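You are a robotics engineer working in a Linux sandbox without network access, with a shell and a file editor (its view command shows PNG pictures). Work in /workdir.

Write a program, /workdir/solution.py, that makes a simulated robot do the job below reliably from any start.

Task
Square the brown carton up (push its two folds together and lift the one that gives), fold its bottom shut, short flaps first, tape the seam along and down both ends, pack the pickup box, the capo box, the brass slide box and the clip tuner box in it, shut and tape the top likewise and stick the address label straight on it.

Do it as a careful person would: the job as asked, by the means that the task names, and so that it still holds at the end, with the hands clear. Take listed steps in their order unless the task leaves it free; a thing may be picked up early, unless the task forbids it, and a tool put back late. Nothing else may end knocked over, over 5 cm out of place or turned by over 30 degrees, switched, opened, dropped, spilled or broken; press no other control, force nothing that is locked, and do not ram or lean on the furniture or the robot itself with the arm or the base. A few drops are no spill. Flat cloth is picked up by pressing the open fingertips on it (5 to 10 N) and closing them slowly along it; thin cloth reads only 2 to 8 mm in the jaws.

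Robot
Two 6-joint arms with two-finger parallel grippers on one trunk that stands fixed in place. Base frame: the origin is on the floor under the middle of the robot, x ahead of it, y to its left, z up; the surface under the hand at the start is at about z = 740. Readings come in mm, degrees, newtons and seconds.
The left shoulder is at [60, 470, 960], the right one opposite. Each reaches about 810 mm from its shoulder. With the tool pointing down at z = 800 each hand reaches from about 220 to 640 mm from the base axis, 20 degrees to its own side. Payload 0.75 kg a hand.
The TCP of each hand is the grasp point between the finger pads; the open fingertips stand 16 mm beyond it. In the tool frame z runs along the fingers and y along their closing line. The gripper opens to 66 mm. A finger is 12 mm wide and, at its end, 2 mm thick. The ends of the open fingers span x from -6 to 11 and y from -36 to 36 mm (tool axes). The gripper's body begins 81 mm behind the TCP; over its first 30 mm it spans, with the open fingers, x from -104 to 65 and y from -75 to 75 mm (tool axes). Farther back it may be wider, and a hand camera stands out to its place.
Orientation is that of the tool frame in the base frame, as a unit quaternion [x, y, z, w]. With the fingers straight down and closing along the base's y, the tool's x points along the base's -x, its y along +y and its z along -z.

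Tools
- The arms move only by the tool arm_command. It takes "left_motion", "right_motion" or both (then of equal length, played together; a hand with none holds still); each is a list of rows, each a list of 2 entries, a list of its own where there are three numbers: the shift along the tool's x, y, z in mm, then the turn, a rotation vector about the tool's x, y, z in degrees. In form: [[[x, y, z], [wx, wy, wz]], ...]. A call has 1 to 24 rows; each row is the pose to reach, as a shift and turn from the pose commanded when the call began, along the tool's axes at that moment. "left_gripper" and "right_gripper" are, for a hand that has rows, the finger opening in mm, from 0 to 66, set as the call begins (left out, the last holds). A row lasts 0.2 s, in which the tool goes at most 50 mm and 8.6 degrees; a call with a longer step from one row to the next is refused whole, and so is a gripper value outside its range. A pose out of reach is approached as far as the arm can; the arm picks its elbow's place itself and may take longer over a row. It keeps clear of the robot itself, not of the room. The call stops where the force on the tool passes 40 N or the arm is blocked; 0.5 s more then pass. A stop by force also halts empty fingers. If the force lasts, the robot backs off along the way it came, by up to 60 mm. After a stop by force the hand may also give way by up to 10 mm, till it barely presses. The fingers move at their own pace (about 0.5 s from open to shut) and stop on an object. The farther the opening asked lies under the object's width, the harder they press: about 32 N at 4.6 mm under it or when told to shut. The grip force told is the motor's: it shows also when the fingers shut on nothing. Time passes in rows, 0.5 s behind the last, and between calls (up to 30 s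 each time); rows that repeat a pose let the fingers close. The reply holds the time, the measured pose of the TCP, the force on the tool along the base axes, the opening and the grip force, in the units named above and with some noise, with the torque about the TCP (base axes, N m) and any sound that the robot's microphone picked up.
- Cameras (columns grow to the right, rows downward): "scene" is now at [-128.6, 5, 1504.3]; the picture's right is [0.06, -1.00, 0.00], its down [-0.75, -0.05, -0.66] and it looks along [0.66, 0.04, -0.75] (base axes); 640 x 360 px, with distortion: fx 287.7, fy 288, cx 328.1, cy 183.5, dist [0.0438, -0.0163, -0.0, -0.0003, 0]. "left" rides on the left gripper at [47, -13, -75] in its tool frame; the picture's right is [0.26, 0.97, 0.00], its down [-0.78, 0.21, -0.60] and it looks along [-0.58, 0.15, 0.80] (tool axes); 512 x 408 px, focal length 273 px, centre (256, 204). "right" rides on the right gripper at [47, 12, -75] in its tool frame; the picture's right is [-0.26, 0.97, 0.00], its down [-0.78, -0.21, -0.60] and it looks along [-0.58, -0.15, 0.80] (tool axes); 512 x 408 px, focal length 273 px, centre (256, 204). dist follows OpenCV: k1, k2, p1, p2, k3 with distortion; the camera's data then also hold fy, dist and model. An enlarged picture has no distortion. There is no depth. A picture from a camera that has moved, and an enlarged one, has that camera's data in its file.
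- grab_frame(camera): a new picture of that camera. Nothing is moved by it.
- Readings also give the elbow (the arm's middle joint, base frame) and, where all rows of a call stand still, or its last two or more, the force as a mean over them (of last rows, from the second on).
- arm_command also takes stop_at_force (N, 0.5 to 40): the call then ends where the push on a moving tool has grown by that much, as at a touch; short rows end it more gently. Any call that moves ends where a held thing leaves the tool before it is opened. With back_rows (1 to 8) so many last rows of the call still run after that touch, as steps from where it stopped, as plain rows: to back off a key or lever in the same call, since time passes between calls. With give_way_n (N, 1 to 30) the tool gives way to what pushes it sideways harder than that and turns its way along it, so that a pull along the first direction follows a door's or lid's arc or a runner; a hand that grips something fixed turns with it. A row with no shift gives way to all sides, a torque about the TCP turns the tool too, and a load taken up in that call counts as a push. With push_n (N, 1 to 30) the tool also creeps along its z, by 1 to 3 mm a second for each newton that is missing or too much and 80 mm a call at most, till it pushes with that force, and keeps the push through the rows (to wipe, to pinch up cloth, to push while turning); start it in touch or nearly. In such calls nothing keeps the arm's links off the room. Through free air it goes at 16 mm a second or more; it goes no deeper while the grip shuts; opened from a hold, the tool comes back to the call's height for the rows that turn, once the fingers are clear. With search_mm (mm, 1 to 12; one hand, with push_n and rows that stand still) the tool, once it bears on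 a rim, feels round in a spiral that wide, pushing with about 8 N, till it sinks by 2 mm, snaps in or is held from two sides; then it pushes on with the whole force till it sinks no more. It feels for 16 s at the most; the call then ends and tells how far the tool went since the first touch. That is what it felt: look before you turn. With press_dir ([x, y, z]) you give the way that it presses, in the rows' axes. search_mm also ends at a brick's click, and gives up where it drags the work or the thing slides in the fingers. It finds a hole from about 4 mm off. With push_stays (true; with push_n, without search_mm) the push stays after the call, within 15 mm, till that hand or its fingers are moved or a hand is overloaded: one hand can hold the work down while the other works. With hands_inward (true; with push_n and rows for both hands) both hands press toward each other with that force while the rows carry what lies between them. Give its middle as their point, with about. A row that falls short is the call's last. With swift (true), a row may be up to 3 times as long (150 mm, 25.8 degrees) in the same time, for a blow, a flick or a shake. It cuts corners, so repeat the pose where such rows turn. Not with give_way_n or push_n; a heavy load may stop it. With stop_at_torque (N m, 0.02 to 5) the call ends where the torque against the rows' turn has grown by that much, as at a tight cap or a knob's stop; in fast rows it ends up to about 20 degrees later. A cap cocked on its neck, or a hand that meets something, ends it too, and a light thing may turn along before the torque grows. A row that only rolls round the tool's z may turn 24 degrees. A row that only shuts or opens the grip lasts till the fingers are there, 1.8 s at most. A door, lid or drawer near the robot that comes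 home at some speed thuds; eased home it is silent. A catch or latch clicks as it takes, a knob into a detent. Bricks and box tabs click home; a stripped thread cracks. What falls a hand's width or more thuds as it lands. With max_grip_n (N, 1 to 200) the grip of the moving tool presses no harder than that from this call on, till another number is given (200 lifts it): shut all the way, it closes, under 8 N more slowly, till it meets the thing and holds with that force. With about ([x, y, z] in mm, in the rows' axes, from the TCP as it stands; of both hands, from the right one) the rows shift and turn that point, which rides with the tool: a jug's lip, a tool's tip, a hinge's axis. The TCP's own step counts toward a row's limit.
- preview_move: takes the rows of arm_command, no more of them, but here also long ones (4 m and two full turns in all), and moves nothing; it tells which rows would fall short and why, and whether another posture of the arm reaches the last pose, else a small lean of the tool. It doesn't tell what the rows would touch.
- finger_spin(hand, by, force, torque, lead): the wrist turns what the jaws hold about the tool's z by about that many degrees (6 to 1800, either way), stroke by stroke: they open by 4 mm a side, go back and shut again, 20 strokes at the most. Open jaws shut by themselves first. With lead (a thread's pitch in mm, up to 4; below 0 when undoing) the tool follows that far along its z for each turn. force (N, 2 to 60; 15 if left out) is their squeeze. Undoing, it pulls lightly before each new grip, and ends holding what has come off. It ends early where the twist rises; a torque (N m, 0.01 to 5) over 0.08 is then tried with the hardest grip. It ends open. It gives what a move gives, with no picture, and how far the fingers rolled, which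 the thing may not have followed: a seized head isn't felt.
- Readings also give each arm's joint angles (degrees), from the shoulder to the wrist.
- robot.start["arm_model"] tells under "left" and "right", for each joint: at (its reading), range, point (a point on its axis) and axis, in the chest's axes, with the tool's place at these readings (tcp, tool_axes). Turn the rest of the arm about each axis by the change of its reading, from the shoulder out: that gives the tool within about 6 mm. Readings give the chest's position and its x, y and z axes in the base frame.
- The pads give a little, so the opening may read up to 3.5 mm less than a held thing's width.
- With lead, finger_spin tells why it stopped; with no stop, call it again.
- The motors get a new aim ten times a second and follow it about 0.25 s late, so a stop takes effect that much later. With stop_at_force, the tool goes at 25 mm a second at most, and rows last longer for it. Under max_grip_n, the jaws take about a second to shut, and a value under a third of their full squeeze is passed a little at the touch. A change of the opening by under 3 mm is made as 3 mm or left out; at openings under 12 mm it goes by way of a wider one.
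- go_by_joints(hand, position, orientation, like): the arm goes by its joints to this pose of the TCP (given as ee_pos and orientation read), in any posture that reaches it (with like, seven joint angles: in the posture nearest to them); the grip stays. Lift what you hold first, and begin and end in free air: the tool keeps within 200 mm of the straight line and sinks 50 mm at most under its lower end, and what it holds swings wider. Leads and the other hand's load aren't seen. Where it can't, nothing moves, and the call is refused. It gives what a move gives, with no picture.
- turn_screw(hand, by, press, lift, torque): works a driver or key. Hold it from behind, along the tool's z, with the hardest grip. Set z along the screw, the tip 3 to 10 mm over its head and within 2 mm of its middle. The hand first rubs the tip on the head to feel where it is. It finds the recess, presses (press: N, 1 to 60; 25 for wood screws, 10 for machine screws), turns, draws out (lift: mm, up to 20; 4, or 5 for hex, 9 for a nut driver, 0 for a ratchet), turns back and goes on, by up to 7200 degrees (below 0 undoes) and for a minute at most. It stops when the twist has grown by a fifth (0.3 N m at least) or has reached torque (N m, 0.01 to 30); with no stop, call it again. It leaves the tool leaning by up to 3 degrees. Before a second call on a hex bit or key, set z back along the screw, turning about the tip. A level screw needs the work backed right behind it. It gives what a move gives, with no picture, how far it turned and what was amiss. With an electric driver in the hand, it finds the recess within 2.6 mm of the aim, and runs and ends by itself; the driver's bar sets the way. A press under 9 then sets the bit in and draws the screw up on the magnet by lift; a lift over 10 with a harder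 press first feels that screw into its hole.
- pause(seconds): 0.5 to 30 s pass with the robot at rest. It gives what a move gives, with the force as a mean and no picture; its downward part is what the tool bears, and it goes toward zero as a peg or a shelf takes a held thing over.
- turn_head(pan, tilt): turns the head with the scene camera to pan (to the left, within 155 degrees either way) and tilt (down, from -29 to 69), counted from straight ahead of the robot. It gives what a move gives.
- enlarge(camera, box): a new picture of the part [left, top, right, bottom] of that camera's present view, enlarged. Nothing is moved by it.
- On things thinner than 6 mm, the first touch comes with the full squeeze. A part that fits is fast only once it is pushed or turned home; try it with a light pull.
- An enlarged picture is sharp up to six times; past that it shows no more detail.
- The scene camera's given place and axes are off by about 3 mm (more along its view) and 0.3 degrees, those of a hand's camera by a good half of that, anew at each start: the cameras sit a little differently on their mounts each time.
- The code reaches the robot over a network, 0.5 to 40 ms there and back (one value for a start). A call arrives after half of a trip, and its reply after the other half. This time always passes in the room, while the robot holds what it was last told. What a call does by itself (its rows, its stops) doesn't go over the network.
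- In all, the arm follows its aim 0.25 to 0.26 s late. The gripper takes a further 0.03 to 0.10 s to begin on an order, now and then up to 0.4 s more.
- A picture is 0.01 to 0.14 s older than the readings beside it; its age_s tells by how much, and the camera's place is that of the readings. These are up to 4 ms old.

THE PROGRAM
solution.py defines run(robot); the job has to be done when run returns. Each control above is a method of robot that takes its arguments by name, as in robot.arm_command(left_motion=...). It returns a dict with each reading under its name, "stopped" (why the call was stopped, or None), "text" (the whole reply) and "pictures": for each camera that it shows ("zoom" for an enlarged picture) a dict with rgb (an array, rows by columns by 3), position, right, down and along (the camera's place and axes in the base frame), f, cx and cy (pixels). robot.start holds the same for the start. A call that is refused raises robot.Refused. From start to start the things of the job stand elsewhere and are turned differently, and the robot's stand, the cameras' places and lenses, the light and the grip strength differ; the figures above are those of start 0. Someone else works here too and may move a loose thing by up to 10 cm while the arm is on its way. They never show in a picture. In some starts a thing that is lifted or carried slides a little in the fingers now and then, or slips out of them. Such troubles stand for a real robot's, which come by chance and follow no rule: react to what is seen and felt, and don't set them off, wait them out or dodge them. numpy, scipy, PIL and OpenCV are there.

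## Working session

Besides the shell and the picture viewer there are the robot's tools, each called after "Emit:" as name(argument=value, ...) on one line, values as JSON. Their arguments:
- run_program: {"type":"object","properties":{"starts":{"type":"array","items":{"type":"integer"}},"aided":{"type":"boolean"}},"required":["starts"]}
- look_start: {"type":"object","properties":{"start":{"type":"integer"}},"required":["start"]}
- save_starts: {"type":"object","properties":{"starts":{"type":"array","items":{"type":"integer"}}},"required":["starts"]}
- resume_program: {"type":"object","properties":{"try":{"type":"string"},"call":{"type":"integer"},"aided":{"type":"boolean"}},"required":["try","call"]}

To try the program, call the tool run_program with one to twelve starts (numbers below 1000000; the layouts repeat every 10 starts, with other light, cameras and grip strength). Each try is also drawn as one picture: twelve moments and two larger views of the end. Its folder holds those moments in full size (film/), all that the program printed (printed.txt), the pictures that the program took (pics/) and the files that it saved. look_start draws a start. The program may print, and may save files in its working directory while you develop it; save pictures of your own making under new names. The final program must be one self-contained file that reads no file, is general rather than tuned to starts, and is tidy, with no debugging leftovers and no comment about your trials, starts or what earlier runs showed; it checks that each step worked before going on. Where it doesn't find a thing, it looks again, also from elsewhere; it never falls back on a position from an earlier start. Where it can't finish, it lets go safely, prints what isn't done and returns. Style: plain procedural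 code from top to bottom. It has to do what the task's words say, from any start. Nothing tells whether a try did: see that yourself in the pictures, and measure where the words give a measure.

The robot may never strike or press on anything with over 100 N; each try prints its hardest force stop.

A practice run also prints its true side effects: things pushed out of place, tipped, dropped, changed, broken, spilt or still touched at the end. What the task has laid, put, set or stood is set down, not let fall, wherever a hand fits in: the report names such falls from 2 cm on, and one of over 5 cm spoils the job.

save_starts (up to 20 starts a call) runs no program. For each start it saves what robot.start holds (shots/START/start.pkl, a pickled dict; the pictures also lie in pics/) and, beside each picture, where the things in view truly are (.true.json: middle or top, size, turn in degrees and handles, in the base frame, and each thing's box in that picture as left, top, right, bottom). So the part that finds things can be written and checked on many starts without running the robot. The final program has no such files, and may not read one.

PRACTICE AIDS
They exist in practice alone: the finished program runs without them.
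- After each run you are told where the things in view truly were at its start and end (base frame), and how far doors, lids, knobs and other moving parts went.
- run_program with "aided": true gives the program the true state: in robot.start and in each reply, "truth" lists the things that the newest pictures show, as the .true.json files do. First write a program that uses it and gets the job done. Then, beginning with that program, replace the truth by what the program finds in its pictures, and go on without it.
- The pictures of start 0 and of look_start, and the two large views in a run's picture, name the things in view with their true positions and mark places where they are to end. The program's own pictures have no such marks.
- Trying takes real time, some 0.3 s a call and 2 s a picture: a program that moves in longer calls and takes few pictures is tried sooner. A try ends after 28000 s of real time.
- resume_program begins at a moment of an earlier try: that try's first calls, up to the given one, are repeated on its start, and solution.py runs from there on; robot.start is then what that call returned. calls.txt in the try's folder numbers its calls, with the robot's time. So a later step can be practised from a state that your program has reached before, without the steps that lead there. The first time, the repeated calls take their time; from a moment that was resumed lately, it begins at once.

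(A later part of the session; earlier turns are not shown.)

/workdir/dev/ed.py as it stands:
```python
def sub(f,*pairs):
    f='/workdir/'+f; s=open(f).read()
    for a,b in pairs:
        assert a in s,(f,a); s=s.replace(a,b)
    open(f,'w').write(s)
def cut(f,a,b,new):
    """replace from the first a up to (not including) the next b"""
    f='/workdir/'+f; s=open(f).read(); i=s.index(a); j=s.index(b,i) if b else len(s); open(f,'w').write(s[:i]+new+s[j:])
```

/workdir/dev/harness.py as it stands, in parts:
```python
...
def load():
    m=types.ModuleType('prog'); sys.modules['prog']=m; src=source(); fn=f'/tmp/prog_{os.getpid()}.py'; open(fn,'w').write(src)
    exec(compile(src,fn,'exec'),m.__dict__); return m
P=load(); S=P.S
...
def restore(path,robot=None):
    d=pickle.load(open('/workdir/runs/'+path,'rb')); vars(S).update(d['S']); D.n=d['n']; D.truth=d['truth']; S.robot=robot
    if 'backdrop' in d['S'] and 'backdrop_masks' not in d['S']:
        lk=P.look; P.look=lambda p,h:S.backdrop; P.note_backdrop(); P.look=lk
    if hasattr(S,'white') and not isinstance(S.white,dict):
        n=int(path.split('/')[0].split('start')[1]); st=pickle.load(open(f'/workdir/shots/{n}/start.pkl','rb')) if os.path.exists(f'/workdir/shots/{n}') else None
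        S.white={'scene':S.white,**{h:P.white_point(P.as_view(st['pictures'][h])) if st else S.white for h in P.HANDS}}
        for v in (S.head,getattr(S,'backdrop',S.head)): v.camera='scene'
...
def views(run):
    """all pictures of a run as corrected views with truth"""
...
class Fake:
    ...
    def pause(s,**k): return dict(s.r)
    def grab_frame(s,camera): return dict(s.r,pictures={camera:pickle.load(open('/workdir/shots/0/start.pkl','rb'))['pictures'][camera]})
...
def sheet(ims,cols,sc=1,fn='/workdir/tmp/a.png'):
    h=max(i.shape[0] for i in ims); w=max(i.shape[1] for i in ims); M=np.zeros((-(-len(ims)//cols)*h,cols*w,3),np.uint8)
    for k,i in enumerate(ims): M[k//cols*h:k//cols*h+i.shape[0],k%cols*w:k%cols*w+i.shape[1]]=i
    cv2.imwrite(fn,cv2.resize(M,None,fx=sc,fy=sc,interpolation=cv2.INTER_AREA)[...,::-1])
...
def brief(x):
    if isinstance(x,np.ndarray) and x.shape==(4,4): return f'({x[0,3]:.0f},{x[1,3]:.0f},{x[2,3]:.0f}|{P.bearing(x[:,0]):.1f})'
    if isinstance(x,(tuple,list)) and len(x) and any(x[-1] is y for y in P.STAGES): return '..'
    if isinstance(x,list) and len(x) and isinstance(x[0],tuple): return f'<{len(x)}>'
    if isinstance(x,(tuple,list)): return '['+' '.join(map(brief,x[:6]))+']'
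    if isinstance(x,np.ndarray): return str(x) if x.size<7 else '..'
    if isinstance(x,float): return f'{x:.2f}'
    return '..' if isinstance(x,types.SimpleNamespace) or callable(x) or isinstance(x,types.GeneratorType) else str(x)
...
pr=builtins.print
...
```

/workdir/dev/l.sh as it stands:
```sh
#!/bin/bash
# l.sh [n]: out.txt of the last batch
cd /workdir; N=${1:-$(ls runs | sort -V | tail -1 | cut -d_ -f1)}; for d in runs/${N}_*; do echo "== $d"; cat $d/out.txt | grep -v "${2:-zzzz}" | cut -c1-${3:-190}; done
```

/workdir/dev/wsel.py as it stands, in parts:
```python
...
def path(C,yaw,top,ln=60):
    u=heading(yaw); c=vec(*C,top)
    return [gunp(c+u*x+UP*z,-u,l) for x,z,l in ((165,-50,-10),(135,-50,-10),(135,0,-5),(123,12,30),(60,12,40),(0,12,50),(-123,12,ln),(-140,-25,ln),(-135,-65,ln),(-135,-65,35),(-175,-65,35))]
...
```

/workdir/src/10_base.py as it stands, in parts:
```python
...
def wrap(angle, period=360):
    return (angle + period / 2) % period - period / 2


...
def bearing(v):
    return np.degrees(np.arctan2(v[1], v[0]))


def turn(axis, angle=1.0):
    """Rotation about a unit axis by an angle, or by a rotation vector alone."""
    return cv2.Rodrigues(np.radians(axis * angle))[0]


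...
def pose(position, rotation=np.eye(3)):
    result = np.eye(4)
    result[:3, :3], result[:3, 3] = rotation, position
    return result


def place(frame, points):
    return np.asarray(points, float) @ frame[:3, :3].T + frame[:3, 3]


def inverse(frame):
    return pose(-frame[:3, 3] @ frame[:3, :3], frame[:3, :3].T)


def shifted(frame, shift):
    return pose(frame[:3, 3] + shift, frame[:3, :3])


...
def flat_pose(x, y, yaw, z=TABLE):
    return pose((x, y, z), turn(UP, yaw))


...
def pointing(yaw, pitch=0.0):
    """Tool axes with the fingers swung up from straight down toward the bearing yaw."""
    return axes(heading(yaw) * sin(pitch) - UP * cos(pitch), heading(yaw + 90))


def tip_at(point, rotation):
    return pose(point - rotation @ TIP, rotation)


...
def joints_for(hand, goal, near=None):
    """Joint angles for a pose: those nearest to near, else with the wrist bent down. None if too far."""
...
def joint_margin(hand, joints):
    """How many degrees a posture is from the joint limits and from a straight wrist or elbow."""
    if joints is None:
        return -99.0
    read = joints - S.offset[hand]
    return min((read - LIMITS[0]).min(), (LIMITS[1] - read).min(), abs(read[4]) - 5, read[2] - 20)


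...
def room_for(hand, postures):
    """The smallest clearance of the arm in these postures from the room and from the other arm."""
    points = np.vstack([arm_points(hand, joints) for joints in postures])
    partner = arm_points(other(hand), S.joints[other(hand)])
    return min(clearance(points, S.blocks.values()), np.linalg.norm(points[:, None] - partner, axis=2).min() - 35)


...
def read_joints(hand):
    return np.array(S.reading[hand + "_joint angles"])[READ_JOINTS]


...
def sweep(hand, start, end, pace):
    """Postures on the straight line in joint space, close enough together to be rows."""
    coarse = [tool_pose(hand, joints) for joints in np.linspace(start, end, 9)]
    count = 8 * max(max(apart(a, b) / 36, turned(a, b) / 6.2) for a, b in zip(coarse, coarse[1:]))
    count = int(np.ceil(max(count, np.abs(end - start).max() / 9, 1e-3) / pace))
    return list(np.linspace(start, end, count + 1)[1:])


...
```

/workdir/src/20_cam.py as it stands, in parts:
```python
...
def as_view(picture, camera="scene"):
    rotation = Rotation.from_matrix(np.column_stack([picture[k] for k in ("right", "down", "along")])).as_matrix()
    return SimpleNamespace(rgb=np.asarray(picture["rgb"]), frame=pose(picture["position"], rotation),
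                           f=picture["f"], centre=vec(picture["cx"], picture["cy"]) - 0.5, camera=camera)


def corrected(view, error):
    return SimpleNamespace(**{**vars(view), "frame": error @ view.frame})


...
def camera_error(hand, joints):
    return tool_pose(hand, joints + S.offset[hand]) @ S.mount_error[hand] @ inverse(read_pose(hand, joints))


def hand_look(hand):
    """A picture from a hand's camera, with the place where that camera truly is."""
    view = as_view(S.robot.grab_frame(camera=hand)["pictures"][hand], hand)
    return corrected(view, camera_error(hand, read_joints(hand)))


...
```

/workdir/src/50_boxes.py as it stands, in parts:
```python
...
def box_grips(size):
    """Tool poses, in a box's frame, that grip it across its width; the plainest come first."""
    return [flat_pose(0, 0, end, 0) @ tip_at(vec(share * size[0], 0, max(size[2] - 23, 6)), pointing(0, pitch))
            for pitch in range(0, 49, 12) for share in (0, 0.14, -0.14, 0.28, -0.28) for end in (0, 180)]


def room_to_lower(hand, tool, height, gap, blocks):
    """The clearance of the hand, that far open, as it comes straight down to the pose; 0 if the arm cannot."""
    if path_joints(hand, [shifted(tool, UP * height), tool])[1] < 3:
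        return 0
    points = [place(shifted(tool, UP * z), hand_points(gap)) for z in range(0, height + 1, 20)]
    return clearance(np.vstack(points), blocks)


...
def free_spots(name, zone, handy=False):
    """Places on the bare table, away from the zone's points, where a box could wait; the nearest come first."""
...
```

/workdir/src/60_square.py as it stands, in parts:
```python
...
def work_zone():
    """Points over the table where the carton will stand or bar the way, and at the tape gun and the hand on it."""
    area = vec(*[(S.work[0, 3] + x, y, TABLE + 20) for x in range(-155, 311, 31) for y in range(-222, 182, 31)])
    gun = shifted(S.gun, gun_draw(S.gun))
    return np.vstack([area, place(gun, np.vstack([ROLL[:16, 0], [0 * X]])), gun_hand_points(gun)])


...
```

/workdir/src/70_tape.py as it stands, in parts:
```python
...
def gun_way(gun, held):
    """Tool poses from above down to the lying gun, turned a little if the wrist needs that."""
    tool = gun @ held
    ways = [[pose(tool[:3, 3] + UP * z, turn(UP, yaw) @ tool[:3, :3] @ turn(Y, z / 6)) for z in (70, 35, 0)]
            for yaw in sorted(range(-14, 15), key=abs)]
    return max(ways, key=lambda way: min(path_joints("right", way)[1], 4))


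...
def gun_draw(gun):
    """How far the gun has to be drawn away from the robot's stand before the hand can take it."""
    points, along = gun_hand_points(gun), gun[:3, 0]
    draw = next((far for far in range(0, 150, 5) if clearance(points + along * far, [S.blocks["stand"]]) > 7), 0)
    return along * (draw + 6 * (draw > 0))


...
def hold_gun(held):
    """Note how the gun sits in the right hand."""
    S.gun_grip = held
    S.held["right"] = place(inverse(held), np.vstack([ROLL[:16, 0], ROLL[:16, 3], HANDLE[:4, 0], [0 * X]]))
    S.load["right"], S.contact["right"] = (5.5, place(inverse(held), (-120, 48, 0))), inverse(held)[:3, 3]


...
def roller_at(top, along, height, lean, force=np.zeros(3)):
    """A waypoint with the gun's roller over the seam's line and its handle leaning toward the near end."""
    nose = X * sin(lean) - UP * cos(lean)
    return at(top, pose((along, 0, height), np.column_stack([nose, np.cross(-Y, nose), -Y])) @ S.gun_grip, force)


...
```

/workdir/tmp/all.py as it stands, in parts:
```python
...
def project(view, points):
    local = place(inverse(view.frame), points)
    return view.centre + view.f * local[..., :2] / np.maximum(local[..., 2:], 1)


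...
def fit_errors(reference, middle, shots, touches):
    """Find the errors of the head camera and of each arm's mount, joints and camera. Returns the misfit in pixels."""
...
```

Emit:
run_program(starts=[200,203,209], aided=true)

```text
start 200: the program ran to its end; ended at 140 s after 71 calls; force stops 0; side effects: none; picture: runs/114_start200/film.png
truly, at the start (base frame, mm): brown carton middle [452.0, 88.0, 742.0], turned -81.0 degrees; pickup box middle [623.0, 274.0, 758.0], turned -42.0 degrees; brown carton inside top [408.0, 81.0, 828.0], turned -81.0 degrees; capo box middle [549.0, -303.0, 753.0], turned 35.0 degrees; brass slide box middle [366.0, 305.0, 757.0], turned -17.0 degrees; clip tuner box middle [388.0, -270.0, 755.0], turned 7.0 degrees; address label middle [460.0, 448.0, 815.0], turned -105.0 degrees; brown carton left bottom flap middle [358.0, 109.0, 749.0], turned to 0.0 degrees (shut 90.0, open 0.0); brown carton left wall middle [447.0, 122.0, 749.0], turned to 2.0 degrees (shut 90.0, open 0.0); brown carton front bottom flap middle [359.0, 74.0, 742.0], turned to 0.0 degrees (shut 90.0, open 0.0); brown carton back bottom flap middle [385.0, -94.0, 752.0], turned to 0.0 degrees (shut 90.0, open 0.0); brown carton left top flap middle [536.0, 136.0, 749.0], turned to 0.0 degrees (shut 90.0, open 0.0); brown carton front top flap middle [545.0, 102.0, 742.0], turned to 0.0 degrees (shut 90.0, open 0.0); label feeder middle [485.0, 441.0, 777.0], turned -105.0 degrees; brown carton back wall middle [477.0, -80.0, 752.0], turned to 178.0 degrees (shut 90.0, open 0.0); brown carton back top flap middle [570.0, -66.0, 752.0], turned to 0.0 degrees (shut 90.0, open 0.0)
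truly, at the end (base frame, mm): pickup box middle [623.0, 274.0, 758.0], turned -42.0 degrees; brown carton inside top [408.0, 81.0, 828.0], turned -81.0 degrees; capo box middle [549.0, -303.0, 753.0], turned 35.0 degrees; clip tuner box middle [388.0, -270.0, 755.0], turned 7.0 degrees; red tape gun middle [515.0, -443.0, 769.0], turned 5.0 degrees
truly, parts that move: brown carton left bottom flap turns from 90 (shut) to 0 (open) degrees: 0 at the start, 0 to 0 on the way, 0 at the end; brown carton left wall turns from 90 (shut) to 0 (open) degrees: 2 at the start, 2 to 2 on the way, 2 at the end; brown carton front bottom flap turns from 90 (shut) to 0 (open) degrees: 0 at the start, 0 to 0 on the way, 0 at the end; brown carton back bottom flap turns from 90 (shut) to 0 (open) degrees: 0 at the start, 0 to 0 on the way, 0 at the end; brown carton left top flap turns from 90 (shut) to 0 (open) degrees: 0 at the start, 0 to 0 on the way, 0 at the end; brown carton front top flap turns from 90 (shut) to 0 (open) degrees: 0 at the start, 0 to 0 on the way, 0 at the end; brown carton back wall turns from 90 (shut) to 0 (open) degrees: 178 at the start, 178 to 178 on the way, 178 at the end; brown carton back top flap turns from 90 (shut) to 0 (open) degrees: 0 at the start, 0 to 0 on the way, 0 at the end

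start 203: the program ran to its end; ended at 140 s after 71 calls; force stops 0; side effects: none; picture: runs/114_start203/film.png
truly, at the start (base frame, mm): brown carton middle [440.0, 135.0, 742.0], turned -90.0 degrees; pickup box middle [465.0, 320.0, 758.0], turned -2.0 degrees; brown carton inside top [395.0, 135.0, 828.0], turned -90.0 degrees; capo box middle [465.0, -218.0, 753.0], turned 2.0 degrees; brass slide box middle [353.0, 358.0, 757.0], turned -42.0 degrees; clip tuner box middle [340.0, -225.0, 755.0], turned 4.0 degrees; address label middle [475.0, 440.0, 815.0], turned -90.0 degrees; brown carton back bottom flap middle [346.0, -35.0, 752.0], turned to 0.0 degrees (shut 90.0, open 0.0); brown carton back wall middle [440.0, -35.0, 752.0], turned to 178.0 degrees (shut 90.0, open 0.0); brown carton front bottom flap middle [346.0, 135.0, 742.0], turned to 0.0 degrees (shut 90.0, open 0.0); brown carton left bottom flap middle [350.0, 170.0, 749.0], turned to 0.0 degrees (shut 90.0, open 0.0); brown carton back top flap middle [534.0, -35.0, 752.0], turned to 0.0 degrees (shut 90.0, open 0.0); brown carton left wall middle [440.0, 170.0, 749.0], turned to 2.0 degrees (shut 90.0, open 0.0); label feeder middle [501.0, 440.0, 777.0], turned -90.0 degrees; brown carton front top flap middle [534.0, 135.0, 742.0], turned to 0.0 degrees (shut 90.0, open 0.0); brown carton left top flap middle [530.0, 170.0, 749.0], turned to 0.0 degrees (shut 90.0, open 0.0)
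truly, at the end (base frame, mm): pickup box middle [465.0, 320.0, 758.0], turned -2.0 degrees; capo box middle [465.0, -218.0, 753.0], turned 2.0 degrees; clip tuner box middle [340.0, -225.0, 755.0], turned 4.0 degrees; label feeder middle [501.0, 440.0, 777.0], turned -90.0 degrees; red tape gun middle [464.0, -356.0, 769.0], turned 10.0 degrees
truly, parts that move: brown carton back bottom flap turns from 90 (shut) to 0 (open) degrees: 0 at the start, 0 to 0 on the way, 0 at the end; brown carton back wall turns from 90 (shut) to 0 (open) degrees: 178 at the start, 178 to 178 on the way, 178 at the end; brown carton front bottom flap turns from 90 (shut) to 0 (open) degrees: 0 at the start, 0 to 0 on the way, 0 at the end; brown carton left bottom flap turns from 90 (shut) to 0 (open) degrees: 0 at the start, 0 to 0 on the way, 0 at the end; brown carton back top flap turns from 90 (shut) to 0 (open) degrees: 0 at the start, 0 to 0 on the way, 0 at the end; brown carton left wall turns from 90 (shut) to 0 (open) degrees: 2 at the start, 2 to 2 on the way, 2 at the end; brown carton front top flap turns from 90 (shut) to 0 (open) degrees: 0 at the start, 0 to 0 on the way, 0 at the end; brown carton left top flap turns from 90 (shut) to 0 (open) degrees: 0 at the start, 0 to 0 on the way, 0 at the end

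start 209: the program ran to its end; ended at 141 s after 71 calls; force stops 0; side effects: none; picture: runs/114_start209/film.png
truly, at the start (base frame, mm): pickup box middle [424.0, 334.0, 758.0], turned 10.0 degrees; brown carton inside top [382.0, 97.0, 828.0], turned -91.0 degrees; capo box middle [505.0, -228.0, 753.0], turned 5.0 degrees; brass slide box middle [318.0, 352.0, 757.0], turned 159.0 degrees; clip tuner box middle [310.0, -243.0, 755.0], turned -8.0 degrees; address label middle [582.0, 398.0, 815.0], turned -91.0 degrees; brown carton back bottom flap middle [331.0, -72.0, 752.0], turned to 0.0 degrees (shut 90.0, open 0.0); brown carton back wall middle [425.0, -73.0, 752.0], turned to 178.0 degrees (shut 90.0, open 0.0); brown carton back top flap middle [519.0, -74.0, 752.0], turned to 0.0 degrees (shut 90.0, open 0.0); brown carton front bottom flap middle [333.0, 98.0, 742.0], turned to 0.0 degrees (shut 90.0, open 0.0); brown carton left bottom flap middle [337.0, 133.0, 749.0], turned to 0.0 degrees (shut 90.0, open 0.0); brown carton left wall middle [427.0, 132.0, 749.0], turned to 2.0 degrees (shut 90.0, open 0.0); brown carton left top flap middle [517.0, 131.0, 749.0], turned to 0.0 degrees (shut 90.0, open 0.0); brown carton front top flap middle [520.0, 96.0, 742.0], turned to 0.0 degrees (shut 90.0, open 0.0); label feeder middle [608.0, 397.0, 777.0], turned -91.0 degrees; red tape gun middle [530.0, -394.0, 769.0], turned 24.0 degrees
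truly, at the end (base frame, mm): brown carton inside top [382.0, 97.0, 828.0], turned -91.0 degrees; capo box middle [505.0, -228.0, 753.0], turned 5.0 degrees; clip tuner box middle [310.0, -243.0, 755.0], turned -8.0 degrees; address label middle [582.0, 398.0, 815.0], turned -91.0 degrees; red tape gun middle [530.0, -394.0, 769.0], turned 24.0 degrees
truly, parts that move: brown carton back bottom flap turns from 90 (shut) to 0 (open) degrees: 0 at the start, 0 to 0 on the way, 0 at the end; brown carton back wall turns from 90 (shut) to 0 (open) degrees: 178 at the start, 178 to 178 on the way, 178 at the end; brown carton back top flap turns from 90 (shut) to 0 (open) degrees: 0 at the start, 0 to 0 on the way, 0 at the end; brown carton front bottom flap turns from 90 (shut) to 0 (open) degrees: 0 at the start, 0 to 0 on the way, 0 at the end; brown carton left bottom flap turns from 90 (shut) to 0 (open) degrees: 0 at the start, 0 to 0 on the way, 0 at the end; brown carton left wall turns from 90 (shut) to 0 (open) degrees: 2 at the start, 2 to 2 on the way, 2 at the end; brown carton left top flap turns from 90 (shut) to 0 (open) degrees: 0 at the start, 0 to 0 on the way, 0 at the end; brown carton front top flap turns from 90 (shut) to 0 (open) degrees: 0 at the start, 0 to 0 on the way, 0 at the end
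```

```bash
cd /workdir && dev/l.sh "" zzzz 330
```

```text
== runs/114_start200
misfit 1.0984033893970089 [('l', 107), ('l', 167), ('l', 157), ('l', 185), ('l', 163), ('l', 158), ('l', 181), ('r', 157), ('r', 199), ('r', 209), ('r', 187), ('r', 186), ('r', 185), ('r', 181)] 0
misfit 1.0984125538268126 [('l', 107), ('l', 167), ('l', 157), ('l', 185), ('l', 163), ('l', 158), ('l', 181), ('r', 157), ('r', 199), ('r', 209), ('r', 187), ('r', 186), ('r', 185), ('r', 181)] 4
Done: the carton is packed, taped and labelled.
== runs/114_start203
misfit 0.3935065546532683 [('l', 149), ('l', 218), ('l', 165), ('l', 219), ('l', 197), ('l', 187), ('l', 204), ('r', 198), ('r', 216), ('r', 226), ('r', 203), ('r', 205), ('r', 204), ('r', 194)] 0
misfit 0.3953855053549191 [('l', 149), ('l', 218), ('l', 165), ('l', 219), ('l', 197), ('l', 187), ('l', 204), ('r', 198), ('r', 216), ('r', 226), ('r', 203), ('r', 205), ('r', 204), ('r', 194)] 4
Done: the carton is packed, taped and labelled.
== runs/114_start209
misfit 0.41857691730484353 [('l', 171), ('l', 195), ('l', 143), ('l', 211), ('l', 179), ('l', 202), ('l', 209), ('r', 173), ('r', 164), ('r', 168), ('r', 154), ('r', 157), ('r', 152), ('r', 156)] 0
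misfit 0.4203291956587438 [('l', 171), ('l', 195), ('l', 143), ('l', 211), ('l', 179), ('l', 202), ('l', 209), ('r', 173), ('r', 164), ('r', 168), ('r', 154), ('r', 157), ('r', 152), ('r', 156)] 4
Done: the carton is packed, taped and labelled.
```

```bash
cd /workdir && cat > tmp/v.py <<'EOF'
import sys; sys.path.insert(0,'/workdir/dev')
from harness import *
from prog import *
ims=[]
for n in (200,203,209):
    restore(glob.glob(f'runs/114_start{n}/ck_*_end.pkl')[0][5:]); ref,middle,shots,touches=pickle.load(open(f'runs/114_start{n}/cal.pkl','rb'))
    ls=P.least_squares; keep={}
    def w(f,x,**k): r=ls(f,x,**k); keep['r']=r; keep['f']=f; return r
    P.least_squares=w; fit_errors(ref,middle,shots,touches); P.least_squares=ls
    r=keep['r']; pr(n,middle,r.x[:9],r.x[9:27],r.x[27:],r.fun[45:49]); e=r.fun[49:]; k=0; s=''
    for sh in shots:
        m=len(sh[3]); d=e[k:k+2*m].reshape(-1,2)*np.sqrt(m)/6; k+=2*m; s+=f' {sh[0][0]}{np.sqrt((d**2).sum(1).mean()):.2f}{d.mean(0)}'
        if n==200 and len(ims)<6 and sh in shots[:1]+shots[7:8] if False else n==200 and (sh is shots[0] or sh is shots[7]):
            im=sh[2].rgb.copy()
            for p,v in zip(sh[4],d): cv2.line(im,tuple(p.astype(int)),tuple((p+v*10).astype(int)),(255,0,0))
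            ims.append(im)
    pr(s)
    if n==200:
        im=ref.rgb.copy()
        for sh in shots:
            for p in sh[3]: cv2.circle(im,tuple(p.astype(int)),1,(255,0,0))
        ims.append(im)
sheet(ims,3,.8)
EOF
python tmp/v.py
```

```text
200 [ 807.7 -101.   870. ] [ 0.8 -0.2  0.2 -0.8 -0.5 -1.1 -0.1 -0.5 -0.7] [-0.6 -1.  -0.8  0.5 -0.  -0.8 -1.8  4.3 -0.3  6.   3.3  0.  -2.  -0.9 -0.4  0.9  2.1  0.1] [ 0.1 -1.1 -0.  -0.8 -0.3 -0.4  1.3 -1.8 -7.7 -6.6 -1.9 -0.   0.1  2.9 -1.2 -3.3  1.   0. ] [ 0.   0.3  1.5 -4.8]
 l0.81[0.4 0.5] l1.25[-1.1  0.4] l0.86[0.2 0.7] l1.12[ 0.1 -0.4] l1.35[ 0.9 -0.5] l0.64[-0.  -0.2] l1.16[-0.6 -0.6] r0.80[-0.4  0.4] r1.83[1.6 0.7] r0.90[-0.   0.8] r1.10[-0.9 -0.5] r1.33[-0.3 -1.2] r0.59[0.4 0.4] r1.01[-0.1 -0.8]
203 [887.7  78.1 870. ] [-0.6 -0.1  0.2 -0.3  0.1  0.8  0.  -0.6 -0.9] [-0.7 -0.4  0.3  1.1  1.  -0.6  2.3  0.8 -0.1 -0.  -0.7  0.   3.2 -0.2 -0.3 -0.5  0.3  0.1] [ 0.1 -0.5  0.3 -0.1 -0.1 -0.5 -0.5 -0.6 -0.4 -1.2 -0.5 -0.  -0.2  0.4 -1.  -0.4  0.2  0. ] [ 0.7 -0.3  1.4 -1.9]
 l0.48[ 0.  -0.3] l0.27[-0.1  0.1] l0.54[-0.5 -0.1] l0.42[ 0.3 -0.1] l0.53[-0.1  0.5] l0.54[0.4 0.3] l0.30[ 0.  -0.2] r0.24[-0.1  0.1] r0.49[0.5 0.1] r0.33[0.2 0.2] r0.28[-0.2  0. ] r0.37[-0.3 -0.1] r0.16[ 0.1 -0. ] r0.30[-0.1 -0.2]
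209 [982.7 135.1 870. ] [-0.7 -0.1  0.2  0.2  0.1  0.6 -0.1 -0.4 -1.8] [-0.7  0.1 -0.   0.9  0.9 -0.6  2.9 -0.2  0.9  0.1 -0.9  0.   1.9  0.4 -0.3 -0.7 -0.1  0.1] [ 0.1 -0.2 -0.   0.3  0.1 -0.3 -0.9  0.5 -0.5 -0.6 -1.  -0.  -0.1 -0.2 -0.8 -0.1  0.   0. ] [ 0.9 -0.8  3.6 -1.9]
 l0.65[-0.  -0.6] l0.30[0.1 0.2] l0.65[-0.6  0. ] l0.59[ 0.4 -0. ] l0.52[-0.2  0.3] l0.59[0.5 0.3] l0.31[-0.2 -0.2] r0.16[-0.  0.] r0.40[0.3 0. ] r0.24[0.2 0.1] r0.29[-0.2 -0. ] r0.24[-0.1 -0.1] r0.19[-0.1  0.1] r0.23[-0.  -0.1]
```

View /workdir/tmp/a.png

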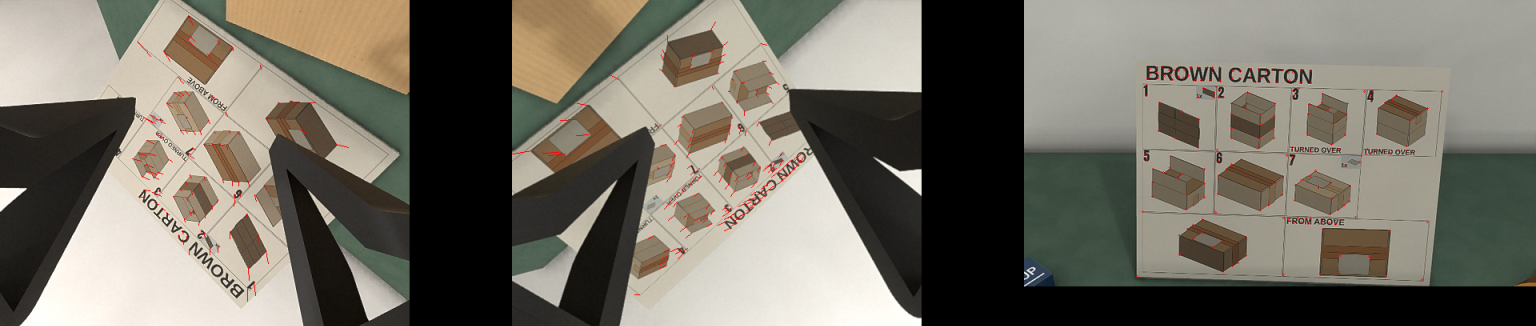

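```bash
cd /workdir && cat > tmp/v.py <<'EOF'
import sys; sys.path.insert(0,'/workdir/dev')
from harness import *
for run in ['114_start200','114_start203','114_start209']+[f'112_start20{k}' for k in (1,2,4,5,6,7,8)]:
    res={}
    with open(f'runs/{run}/views.pkl','rb') as f:
        for _ in range(24):
            try: d=pickle.load(f)
            except EOFError: break
            for k,p in d['pic'].items(): res.setdefault(k,[]).append(p)
    pr(run,list(res['left'][0].keys()) if run=='114_start200' else '',*[(k,[p.get('age_s') for p in res[k][:4]],res[k][0]['f'],res[k][0]['cx']) for k in ('left','right')])
EOF
python tmp/v.py; ls runs/114_start200/pics | head; cat runs/114_start200/pics/0*left.json | head -c 900
```

```text
114_start200 ['position', 'right', 'down', 'along', 'f', 'cx', 'cy', 'age_s'] ('left', [0.123, 0.112, 0.112, 0.122], 272.9, 256.0) ('right', [0.126, 0.115, 0.128, 0.128], 272.9, 256.0)
114_start203  ('left', [0.048, 0.033, 0.048, 0.027], 272.9, 256.0) ('right', [0.037, 0.036, 0.029, 0.041], 272.9, 256.0)
114_start209  ('left', [0.05, 0.036, 0.03, 0.039], 272.9, 256.0) ('right', [0.048, 0.047, 0.028, 0.03], 272.9, 256.0)
112_start201  ('left', [0.025, 0.042, 0.026, 0.027], 272.9, 256.0) ('right', [0.031, 0.029, 0.033, 0.042], 272.9, 256.0)
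112_start202  ('left', [0.042, 0.03, 0.024, 0.045], 272.9, 256.0) ('right', [0.025, 0.036, 0.043, 0.045], 272.9, 256.0)
112_start204  ('left', [0.025, 0.03, 0.046, 0.022], 272.9, 256.0) ('right', [0.045, 0.046, 0.022, 0.027], 272.9, 256.0)
112_start205  ('left', [0.029, 0.05, 0.024, 0.024], 272.9, 256.0) ('right', [0.036, 0.034, 0.03, 0.024], 272.9, 256.0)
112_start206  ('left', [0.023, 0.05, 0.041, 0.036], 272.9, 256.0) ('right', [0.026, 0.03, 0.034, 0.036], 272.9, 256.0)
112_start207  ('left', [0.035, 0.026, 0.035, 0.024], 272.9, 256.0) ('right', [0.049, 0.023, 0.045, 0.048], 272.9, 256.0)
112_start208  ('left', [0.049, 0.037, 0.036, 0.05], 272.9, 256.0) ('right', [0.035, 0.023, 0.042, 0.023], 272.9, 256.0)
000_left.json
000_left.png
000_right.json
000_right.png
000_scene.json
000_scene.png
007_scene.json
007_scene.png
008_zoom.json
008_zoom.png
{"position": [311.0, 201.5, 1076.3], "right": [-0.2515, 0.9677, 0.0191], "down": [0.7873, 0.1931, 0.5855], "along": [0.563, 0.1623, -0.8104], "f": 272.9, "cx": 256.0, "cy": 204.0, "age_s": 0.12}{"position": [427.6, -2.5, 999.6], "right": [-0.0349, 0.7417, -0.6698], "down": [0.403, 0.6238, 0.6697], "along": [0.9146, -0.2465, -0.3207], "f": 272.9, "cx": 256.0, "cy": 204.0, "age_s": 0.123}{"position": [300.3, 47.9, 1150.8], "right": [0.2909, 0.9567, -0.0027], "down": [0.4472, -0.1334, 0.8844], "along": [0.8458, -0.2585, -0.4666], "f": 272.9, "cx": 256.0, "cy": 204.0, "age_s": 0.112}{"position": [299.3, 47.2, 1148.0], "right": [-0.2829, -0.9592, -0.0006], "down": [-0.4524, 0.1339, -0.8817], "along": [0.8458, -0.2492, -0.4719], "f": 272.9, "cx": 256.0, "cy": 204.0, "age_s": 0.112}{"position": [299.0, 246.7, 980.6], "right": [0.1471, -0.096, 0.9844], "down": [-0.5706, -0.8212, 0.0052], "along"
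```

```bash
cd /workdir && python - <<'EOF'
import sys; sys.path.insert(0,'dev')
from ed import *
sub('src/20_cam.py',('''def hand_look(hand):
    """A picture from a hand's camera, with the place where that camera truly is."""
    view = as_view(S.robot.grab_frame(camera=hand)["pictures"][hand], hand)
    return corrected(view, camera_error(hand, read_joints(hand)))
''','''def hand_picture(hand):
    """A picture from a hand's camera. It is older than the readings, so the arm first has to come to rest."""
    S.reading = S.robot.pause(seconds=0.5)
    return as_view(S.robot.grab_frame(camera=hand)["pictures"][hand], hand)


def hand_look(hand):
    """A picture from a hand's camera, with the place where that camera truly is."""
    view = hand_picture(hand)
    return corrected(view, camera_error(hand, read_joints(hand)))
'''),('''            view = as_view(S.robot.grab_frame(camera=hand)["pictures"][hand], hand)
            matched''','''            view = hand_picture(hand)
            matched'''))
EOF
cat > tmp/v.py <<'EOF'
import sys; sys.path.insert(0,'/workdir/dev')
from harness import *
from prog import *
N=sys.argv[1]
for d in sorted(glob.glob(f'runs/{N}_start*')):
    restore(glob.glob(f'{d}/ck_*_end.pkl')[0][5:]); ref,middle,shots,touches=pickle.load(open(f'{d}/cal.pkl','rb'))
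    ls=P.least_squares; keep={}
    def w(f,x,**k): r=ls(f,x,**k); keep['r']=r; keep['f']=f; return r
    P.least_squares=w; m=fit_errors(ref,middle,shots,touches); P.least_squares=ls
    r=keep['r']; pr(d,round(m,2),r.x[:9],'\n  ',r.x[9:27],'\n  ',r.x[27:],r.fun[45:49])
EOF
```

```text
(no output)
```

Emit:
run_program(starts=[200,203,209], aided=true)

```text
start 200: the program ran to its end; ended at 154 s after 85 calls; force stops 0; side effects: none; picture: runs/115_start200/film.png
truly, at the start (base frame, mm): brown carton middle [452.0, 88.0, 742.0], turned -81.0 degrees; pickup box middle [623.0, 274.0, 758.0], turned -42.0 degrees; brown carton inside top [408.0, 81.0, 828.0], turned -81.0 degrees; capo box middle [549.0, -303.0, 753.0], turned 35.0 degrees; brass slide box middle [366.0, 305.0, 757.0], turned -17.0 degrees; clip tuner box middle [388.0, -270.0, 755.0], turned 7.0 degrees; address label middle [460.0, 448.0, 815.0], turned -105.0 degrees; brown carton left bottom flap middle [358.0, 109.0, 749.0], turned to 0.0 degrees (shut 90.0, open 0.0); brown carton left wall middle [447.0, 122.0, 749.0], turned to 2.0 degrees (shut 90.0, open 0.0); brown carton front bottom flap middle [359.0, 74.0, 742.0], turned to 0.0 degrees (shut 90.0, open 0.0); brown carton back bottom flap middle [385.0, -94.0, 752.0], turned to 0.0 degrees (shut 90.0, open 0.0); brown carton left top flap middle [536.0, 136.0, 749.0], turned to 0.0 degrees (shut 90.0, open 0.0); brown carton front top flap middle [545.0, 102.0, 742.0], turned to 0.0 degrees (shut 90.0, open 0.0); label feeder middle [485.0, 441.0, 777.0], turned -105.0 degrees; brown carton back wall middle [477.0, -80.0, 752.0], turned to 178.0 degrees (shut 90.0, open 0.0); brown carton back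 top flap middle [570.0, -66.0, 752.0], turned to 0.0 degrees (shut 90.0, open 0.0)
truly, at the end (base frame, mm): pickup box middle [623.0, 274.0, 758.0], turned -42.0 degrees; brown carton inside top [408.0, 81.0, 828.0], turned -81.0 degrees; capo box middle [549.0, -303.0, 753.0], turned 35.0 degrees; clip tuner box middle [388.0, -270.0, 755.0], turned 7.0 degrees; red tape gun middle [515.0, -443.0, 769.0], turned 5.0 degrees
truly, parts that move: brown carton left bottom flap turns from 90 (shut) to 0 (open) degrees: 0 at the start, 0 to 0 on the way, 0 at the end; brown carton left wall turns from 90 (shut) to 0 (open) degrees: 2 at the start, 2 to 2 on the way, 2 at the end; brown carton front bottom flap turns from 90 (shut) to 0 (open) degrees: 0 at the start, 0 to 0 on the way, 0 at the end; brown carton back bottom flap turns from 90 (shut) to 0 (open) degrees: 0 at the start, 0 to 0 on the way, 0 at the end; brown carton left top flap turns from 90 (shut) to 0 (open) degrees: 0 at the start, 0 to 0 on the way, 0 at the end; brown carton front top flap turns from 90 (shut) to 0 (open) degrees: 0 at the start, 0 to 0 on the way, 0 at the end; brown carton back wall turns from 90 (shut) to 0 (open) degrees: 178 at the start, 178 to 178 on the way, 178 at the end; brown carton back top flap turns from 90 (shut) to 0 (open) degrees: 0 at the start, 0 to 0 on the way, 0 at the end

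start 203: the program ran to its end; ended at 154 s after 85 calls; force stops 0; side effects: none; picture: runs/115_start203/film.png
truly, at the start (base frame, mm): brown carton middle [440.0, 135.0, 742.0], turned -90.0 degrees; pickup box middle [465.0, 320.0, 758.0], turned -2.0 degrees; brown carton inside top [395.0, 135.0, 828.0], turned -90.0 degrees; capo box middle [465.0, -218.0, 753.0], turned 2.0 degrees; brass slide box middle [353.0, 358.0, 757.0], turned -42.0 degrees; clip tuner box middle [340.0, -225.0, 755.0], turned 4.0 degrees; address label middle [475.0, 440.0, 815.0], turned -90.0 degrees; brown carton back bottom flap middle [346.0, -35.0, 752.0], turned to 0.0 degrees (shut 90.0, open 0.0); brown carton back wall middle [440.0, -35.0, 752.0], turned to 178.0 degrees (shut 90.0, open 0.0); brown carton front bottom flap middle [346.0, 135.0, 742.0], turned to 0.0 degrees (shut 90.0, open 0.0); brown carton left bottom flap middle [350.0, 170.0, 749.0], turned to 0.0 degrees (shut 90.0, open 0.0); brown carton back top flap middle [534.0, -35.0, 752.0], turned to 0.0 degrees (shut 90.0, open 0.0); brown carton left wall middle [440.0, 170.0, 749.0], turned to 2.0 degrees (shut 90.0, open 0.0); label feeder middle [501.0, 440.0, 777.0], turned -90.0 degrees; brown carton front top flap middle [534.0, 135.0, 742.0], turned to 0.0 degrees (shut 90.0, open 0.0); brown carton left top flap middle [530.0, 170.0, 749.0], turned to 0.0 degrees (shut 90.0, open 0.0)
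truly, at the end (base frame, mm): pickup box middle [465.0, 320.0, 758.0], turned -2.0 degrees; capo box middle [465.0, -218.0, 753.0], turned 2.0 degrees; clip tuner box middle [340.0, -225.0, 755.0], turned 4.0 degrees; label feeder middle [501.0, 440.0, 777.0], turned -90.0 degrees; red tape gun middle [464.0, -356.0, 769.0], turned 10.0 degrees
truly, parts that move: brown carton back bottom flap turns from 90 (shut) to 0 (open) degrees: 0 at the start, 0 to 0 on the way, 0 at the end; brown carton back wall turns from 90 (shut) to 0 (open) degrees: 178 at the start, 178 to 178 on the way, 178 at the end; brown carton front bottom flap turns from 90 (shut) to 0 (open) degrees: 0 at the start, 0 to 0 on the way, 0 at the end; brown carton left bottom flap turns from 90 (shut) to 0 (open) degrees: 0 at the start, 0 to 0 on the way, 0 at the end; brown carton back top flap turns from 90 (shut) to 0 (open) degrees: 0 at the start, 0 to 0 on the way, 0 at the end; brown carton left wall turns from 90 (shut) to 0 (open) degrees: 2 at the start, 2 to 2 on the way, 2 at the end; brown carton front top flap turns from 90 (shut) to 0 (open) degrees: 0 at the start, 0 to 0 on the way, 0 at the end; brown carton left top flap turns from 90 (shut) to 0 (open) degrees: 0 at the start, 0 to 0 on the way, 0 at the end

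start 209: the program ran to its end; ended at 157 s after 85 calls; force stops 0; side effects: none; picture: runs/115_start209/film.png
truly, at the start (base frame, mm): pickup box middle [424.0, 334.0, 758.0], turned 10.0 degrees; brown carton inside top [382.0, 97.0, 828.0], turned -91.0 degrees; capo box middle [505.0, -228.0, 753.0], turned 5.0 degrees; brass slide box middle [318.0, 352.0, 757.0], turned 159.0 degrees; clip tuner box middle [310.0, -243.0, 755.0], turned -8.0 degrees; address label middle [582.0, 398.0, 815.0], turned -91.0 degrees; brown carton back bottom flap middle [331.0, -72.0, 752.0], turned to 0.0 degrees (shut 90.0, open 0.0); brown carton back wall middle [425.0, -73.0, 752.0], turned to 178.0 degrees (shut 90.0, open 0.0); brown carton back top flap middle [519.0, -74.0, 752.0], turned to 0.0 degrees (shut 90.0, open 0.0); brown carton front bottom flap middle [333.0, 98.0, 742.0], turned to 0.0 degrees (shut 90.0, open 0.0); brown carton left bottom flap middle [337.0, 133.0, 749.0], turned to 0.0 degrees (shut 90.0, open 0.0); brown carton left wall middle [427.0, 132.0, 749.0], turned to 2.0 degrees (shut 90.0, open 0.0); brown carton left top flap middle [517.0, 131.0, 749.0], turned to 0.0 degrees (shut 90.0, open 0.0); brown carton front top flap middle [520.0, 96.0, 742.0], turned to 0.0 degrees (shut 90.0, open 0.0); label feeder middle [608.0, 397.0, 777.0], turned -91.0 degrees; red tape gun middle [530.0, -394.0, 769.0], turned 24.0 degrees
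truly, at the end (base frame, mm): brown carton inside top [382.0, 97.0, 828.0], turned -91.0 degrees; capo box middle [505.0, -228.0, 753.0], turned 5.0 degrees; clip tuner box middle [310.0, -243.0, 755.0], turned -8.0 degrees; address label middle [582.0, 398.0, 815.0], turned -91.0 degrees; red tape gun middle [530.0, -394.0, 769.0], turned 24.0 degrees
truly, parts that move: brown carton back bottom flap turns from 90 (shut) to 0 (open) degrees: 0 at the start, 0 to 0 on the way, 0 at the end; brown carton back wall turns from 90 (shut) to 0 (open) degrees: 178 at the start, 178 to 178 on the way, 178 at the end; brown carton back top flap turns from 90 (shut) to 0 (open) degrees: 0 at the start, 0 to 0 on the way, 0 at the end; brown carton front bottom flap turns from 90 (shut) to 0 (open) degrees: 0 at the start, 0 to 0 on the way, 0 at the end; brown carton left bottom flap turns from 90 (shut) to 0 (open) degrees: 0 at the start, 0 to 0 on the way, 0 at the end; brown carton left wall turns from 90 (shut) to 0 (open) degrees: 2 at the start, 2 to 2 on the way, 2 at the end; brown carton left top flap turns from 90 (shut) to 0 (open) degrees: 0 at the start, 0 to 0 on the way, 0 at the end; brown carton front top flap turns from 90 (shut) to 0 (open) degrees: 0 at the start, 0 to 0 on the way, 0 at the end
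```

```bash
cd /workdir && python tmp/v.py 115
```

```text
runs/115_start200 0.19 [ 0.6 -0.4  0.1 -0.6 -0.4 -0.  -0.1 -0.1 -0.7] 
   [-0.4 -0.3 -0.2  0.6 -0.  -0.6  0.8 -0.4  0.2  0.4 -0.1  0.  -0.1  0.3 -0.4 -0.5  0.4  0.1] 
   [ 0.5 -0.4  0.2 -0.7 -0.5 -0.5 -0.2 -0.8 -1.9 -0.8 -1.2 -0.  -0.6  0.2 -0.5 -0.3  0.2  0.1] [-0.   0.3  0.3 -0.4]
runs/115_start203 0.38 [-0.8 -0.2  0.5 -0.2 -0.   0.6  0.  -0.7 -0.9] 
   [-0.6 -0.2  0.2  1.1  1.  -0.5  2.6 -0.2  0.3 -0.7 -0.9  0.   3.8  0.4 -0.3 -0.4  0.1  0.1] 
   [ 0.1 -0.4  0.2 -0.1 -0.1 -0.5 -0.8 -0.2  0.2 -0.6 -0.4 -0.  -0.1 -0.2 -1.  -0.3  0.   0. ] [ 0.8 -0.6  1.7 -2. ]
runs/115_start209 0.34 [-0.8  0.   0.3  0.4  0.1  0.5 -0.1 -0.4 -1. ] 
   [-0.7  0.2  0.1  0.9  1.  -0.5  2.3 -1.   0.5 -0.5 -0.6  0.   1.9  0.3 -0.2 -0.6 -0.4  0.1] 
   [ 0.1 -0.2 -0.   0.3  0.1 -0.3 -0.8  1.1 -0.2 -0.  -1.3 -0.  -0.  -0.4 -1.1  0.1 -0.3  0. ] [ 0.7 -0.7  2.3 -1.2]
```

```bash
cd /workdir && cat > tmp/v.py <<'EOF'
import sys; sys.path.insert(0,'/workdir/dev')
from harness import *
from prog import *
restore('112_start209/ck_153_dropped.pkl'); V=[v for v in views('112_start209') if v.n>145 and v.kind=='zoom']; pr([v.n for v in V])
P.look=lambda p,h:V[-2]
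name='capo'; frame,size=S.blocks[name]; pr(brief(frame),S.table_edge,brief(S.gun),gun_draw(S.gun))
others=[item for key,item in S.blocks.items() if key!=name]
picks=[(room_to_lower(hand, frame @ held, 60, min(size[1] + 12, 66), others), hand, held) for held in box_grips(size) for hand in HANDS]
pr(np.sort([p[0] for p in picks])[::-1][:10])
sp=list(free_spots(name,work_zone())); pr(len(sp),[brief(s[0]) for s in sp[:12]])
v=V[-2]; im=v.rgb.copy()
for p in project(v,work_zone()).astype(int): cv2.circle(im,tuple(p),1,(0,255,255))
sheet([im],1,1.4)
EOF
python tmp/v.py
```

```text
[147, 148, 149, 154]
(504,-225,740|3.8) 252 (678,-373,769|24.7) [0. 0. 0.]
[1.2 1.1 0.7 0.6 0.2 0.2 0.  0.  0.  0. ]
88 ['(440,-280,740|0.0)', '(460,-300,740|45.0)', '(440,-300,740|90.0)', '(440,-300,740|45.0)', '(440,-300,740|135.0)', '(420,-300,740|90.0)', '(420,-320,740|90.0)', '(420,-320,740|45.0)', '(420,-340,740|90.0)', '(400,-340,740|45.0)', '(420,-360,740|90.0)', '(400,-360,740|0.0)']
```

View /workdir/tmp/a.png

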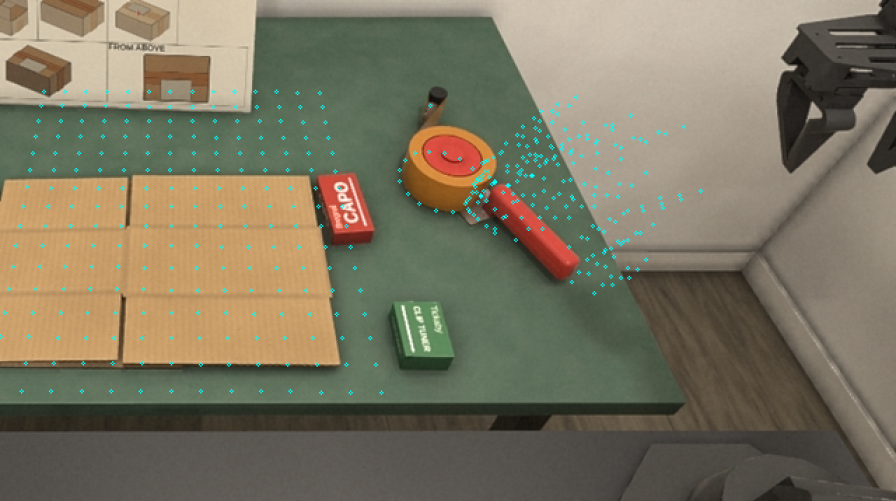

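```bash
cd /workdir && python - <<'EOF'
import sys; sys.path.insert(0,'dev')
from ed import *
sub('src/50_boxes.py',('''    return [flat_pose(0, 0, end, 0) @ tip_at(vec(share * size[0], 0, max(size[2] - 23, 6)), pointing(0, pitch))
            for pitch in range(0, 49, 12) for share in (0, 0.14, -0.14, 0.28, -0.28) for end in (0, 180)]''',
'''    return [flat_pose(0, 0, end, 0) @ tip_at(vec(share * size[0], 0, max(size[2] - depth, 6)), pointing(0, pitch))
            for depth, pitch in [*product([23], range(0, 49, 12)), (10, 0), (10, 24)]
            for share in (0, 0.14, -0.14, 0.28, -0.28) for end in (0, 180)]'''))
EOF
cat > tmp/sw.py <<'EOF'
import sys; sys.path.insert(0,'/workdir/dev')
from harness import *
from prog import *
A,B=float(sys.argv[1]),float(sys.argv[2])
for f in sorted(glob.glob('runs/11[02]_*/ck_*_take_gun.pkl')):
    if int(f.split('ck_')[1].split('_')[0])>400: continue
    restore(f[5:]); gun=shifted(S.gun,gun_draw(S.gun))
    for p in GUN_PARTS: del S.blocks[p]
    hold_gun(GUN_GRIP); S.gap['right']=0
    top=S.blocks['carton'][0]@pose(UP*BOTTOM_UP)
    goal=roller_at(top,END+55,40,0)[0]@inverse(GUN_GRIP)
    a,b=place(gun,ROLL_AT),place(goal,ROLL_AT); s=f'{f[5:17]} {a[:2].astype(int)} {bearing(gun[:,0]):.0f}'; last=joints_for('right',gun_way(gun,GUN_GRIP)[0])
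    for share in (.2,.4,.6,.8,1):
        yaw=bearing(gun[:,0])+wrap(bearing(goal[:,2])-bearing(gun[:,0]))*share
        g=pose(np.r_[(a+(b-a)*share**B)[:2],TABLE],turn(UP,yaw)@turn(Y,90*share**A))@pose(-ROLL_AT)
        for z in range(50,400,15):
            q=joints_for('right',shifted(g,UP*z)@GUN_GRIP)
            if joint_margin('right',q)>3 and room_for('right',[q])>26: break
        else: s+=' | none'; continue
        s+=f" | z{z} m{joint_margin('right',q):.0f} r{room_for('right',sweep('right',last,q,1)):.0f} d{np.abs(q-last).max():.0f}"; last=q
    pr(s)
EOF
python tmp/sw.py 2 2
```

```text
110_start122 [ 563 -487] -4 | z65 m16 r-92 d210 | z65 m41 r28 d32 | z155 m42 r30 d31 | z155 m43 r21 d23 | z140 m16 r32 d56
110_start122 [ 564 -482] -1 | z65 m14 r-93 d206 | z65 m40 r28 d33 | z170 m42 r26 d35 | z170 m41 r20 d24 | z140 m22 r30 d51
110_start123 [ 496 -339] 10 | z65 m22 r30 d106 | z170 m56 r8 d40 | z140 m42 r14 d21 | z125 m41 r36 d24 | z140 m20 r27 d52
110_start124 [ 528 -376] 22 | z65 m12 r-91 d195 | z65 m40 r28 d40 | z140 m42 r-5 d31 | z140 m41 r33 d24 | z140 m21 r18 d54
110_start124 [ 529 -372] 23 | z65 m12 r-92 d194 | z65 m40 r28 d39 | z140 m42 r-6 d32 | z140 m41 r32 d24 | z140 m21 r17 d54
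110_start124 [ 540 -368] 22 | z65 m12 r-93 d190 | z80 m43 r26 d37 | z140 m40 r-7 d30 | z140 m40 r33 d24 | z140 m21 r18 d54
110_start125 [ 551 -346] 10 | z65 m20 r30 d93 | z200 m51 r20 d45 | z140 m36 r34 d20 | z125 m36 r36 d24 | z140 m22 r27 d50
110_start126 [ 560 -343] 2 | z140 m35 r28 d100 | z200 m48 r7 d34 | z140 m35 r34 d19 | z125 m38 r29 d23 | z140 m19 r28 d53
110_start127 [ 448 -342] 10 | z65 m23 r34 d96 | z140 m54 r13 d43 | z170 m48 r13 d28 | z125 m44 r26 d24 | z140 m22 r25 d50
110_start127 [ 456 -338] 10 | z65 m23 r34 d94 | z140 m55 r10 d42 | z170 m47 r7 d28 | z125 m43 r28 d24 | z140 m22 r26 d51
110_start128 [ 427 -330] 11 | z80 m26 r22 d97 | z140 m56 r21 d38 | z170 m48 r19 d27 | z125 m45 r22 d24 | z140 m21 r22 d51
110_start129 [ 553 -363] 25 | z65 m9 r-95 d174 | z65 m40 r26 d30 | z140 m38 r-10 d33 | z125 m36 r29 d24 | z140 m22 r24 d48
110_start132 [ 561 -490] -3 | z65 m15 r-92 d213 | z65 m40 r28 d33 | z170 m42 r29 d34 | z170 m42 r22 d23 | z140 m19 r34 d53
110_start138 [ 426 -339] 10 | z80 m26 r22 d99 | z140 m55 r22 d39 | z140 m50 r6 d24 | z125 m46 r19 d24 | z140 m21 r24 d53
112_start201 [ 431 -381] -6 | z80 m30 r18 d69 | z125 m53 r29 d34 | z140 m49 r8 d24 | z155 m46 r35 d23 | z140 m25 r24 d49
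112_start202 [ 567 -486] -4 | z65 m16 r-92 d208 | z65 m41 r28 d32 | z170 m42 r29 d34 | z170 m41 r23 d23 | z140 m20 r34 d52
112_start203 [ 497 -338] 10 | z65 m22 r34 d106 | z140 m53 r11 d38 | z140 m42 r-4 d25 | z125 m40 r36 d24 | z140 m20 r27 d50
112_start205 [ 548 -345] 10 | z65 m20 r34 d93 | z185 m51 r26 d42 | z140 m36 r26 d22 | z125 m35 r36 d24 | z140 m25 r27 d48
112_start206 [ 556 -346] 2 | z140 m35 r28 d100 | z200 m48 r20 d34 | z140 m34 r34 d19 | z125 m35 r36 d23 | z140 m23 r28 d49
112_start207 [ 448 -345] 9 | z65 m23 r34 d93 | z140 m55 r17 d42 | z140 m47 r5 d24 | z125 m44 r23 d24 | z140 m21 r26 d49
112_start208 [ 429 -332] 11 | z80 m25 r25 d99 | z140 m55 r23 d38 | z170 m48 r19 d28 | z125 m44 r18 d24 | z140 m25 r23 d49
```

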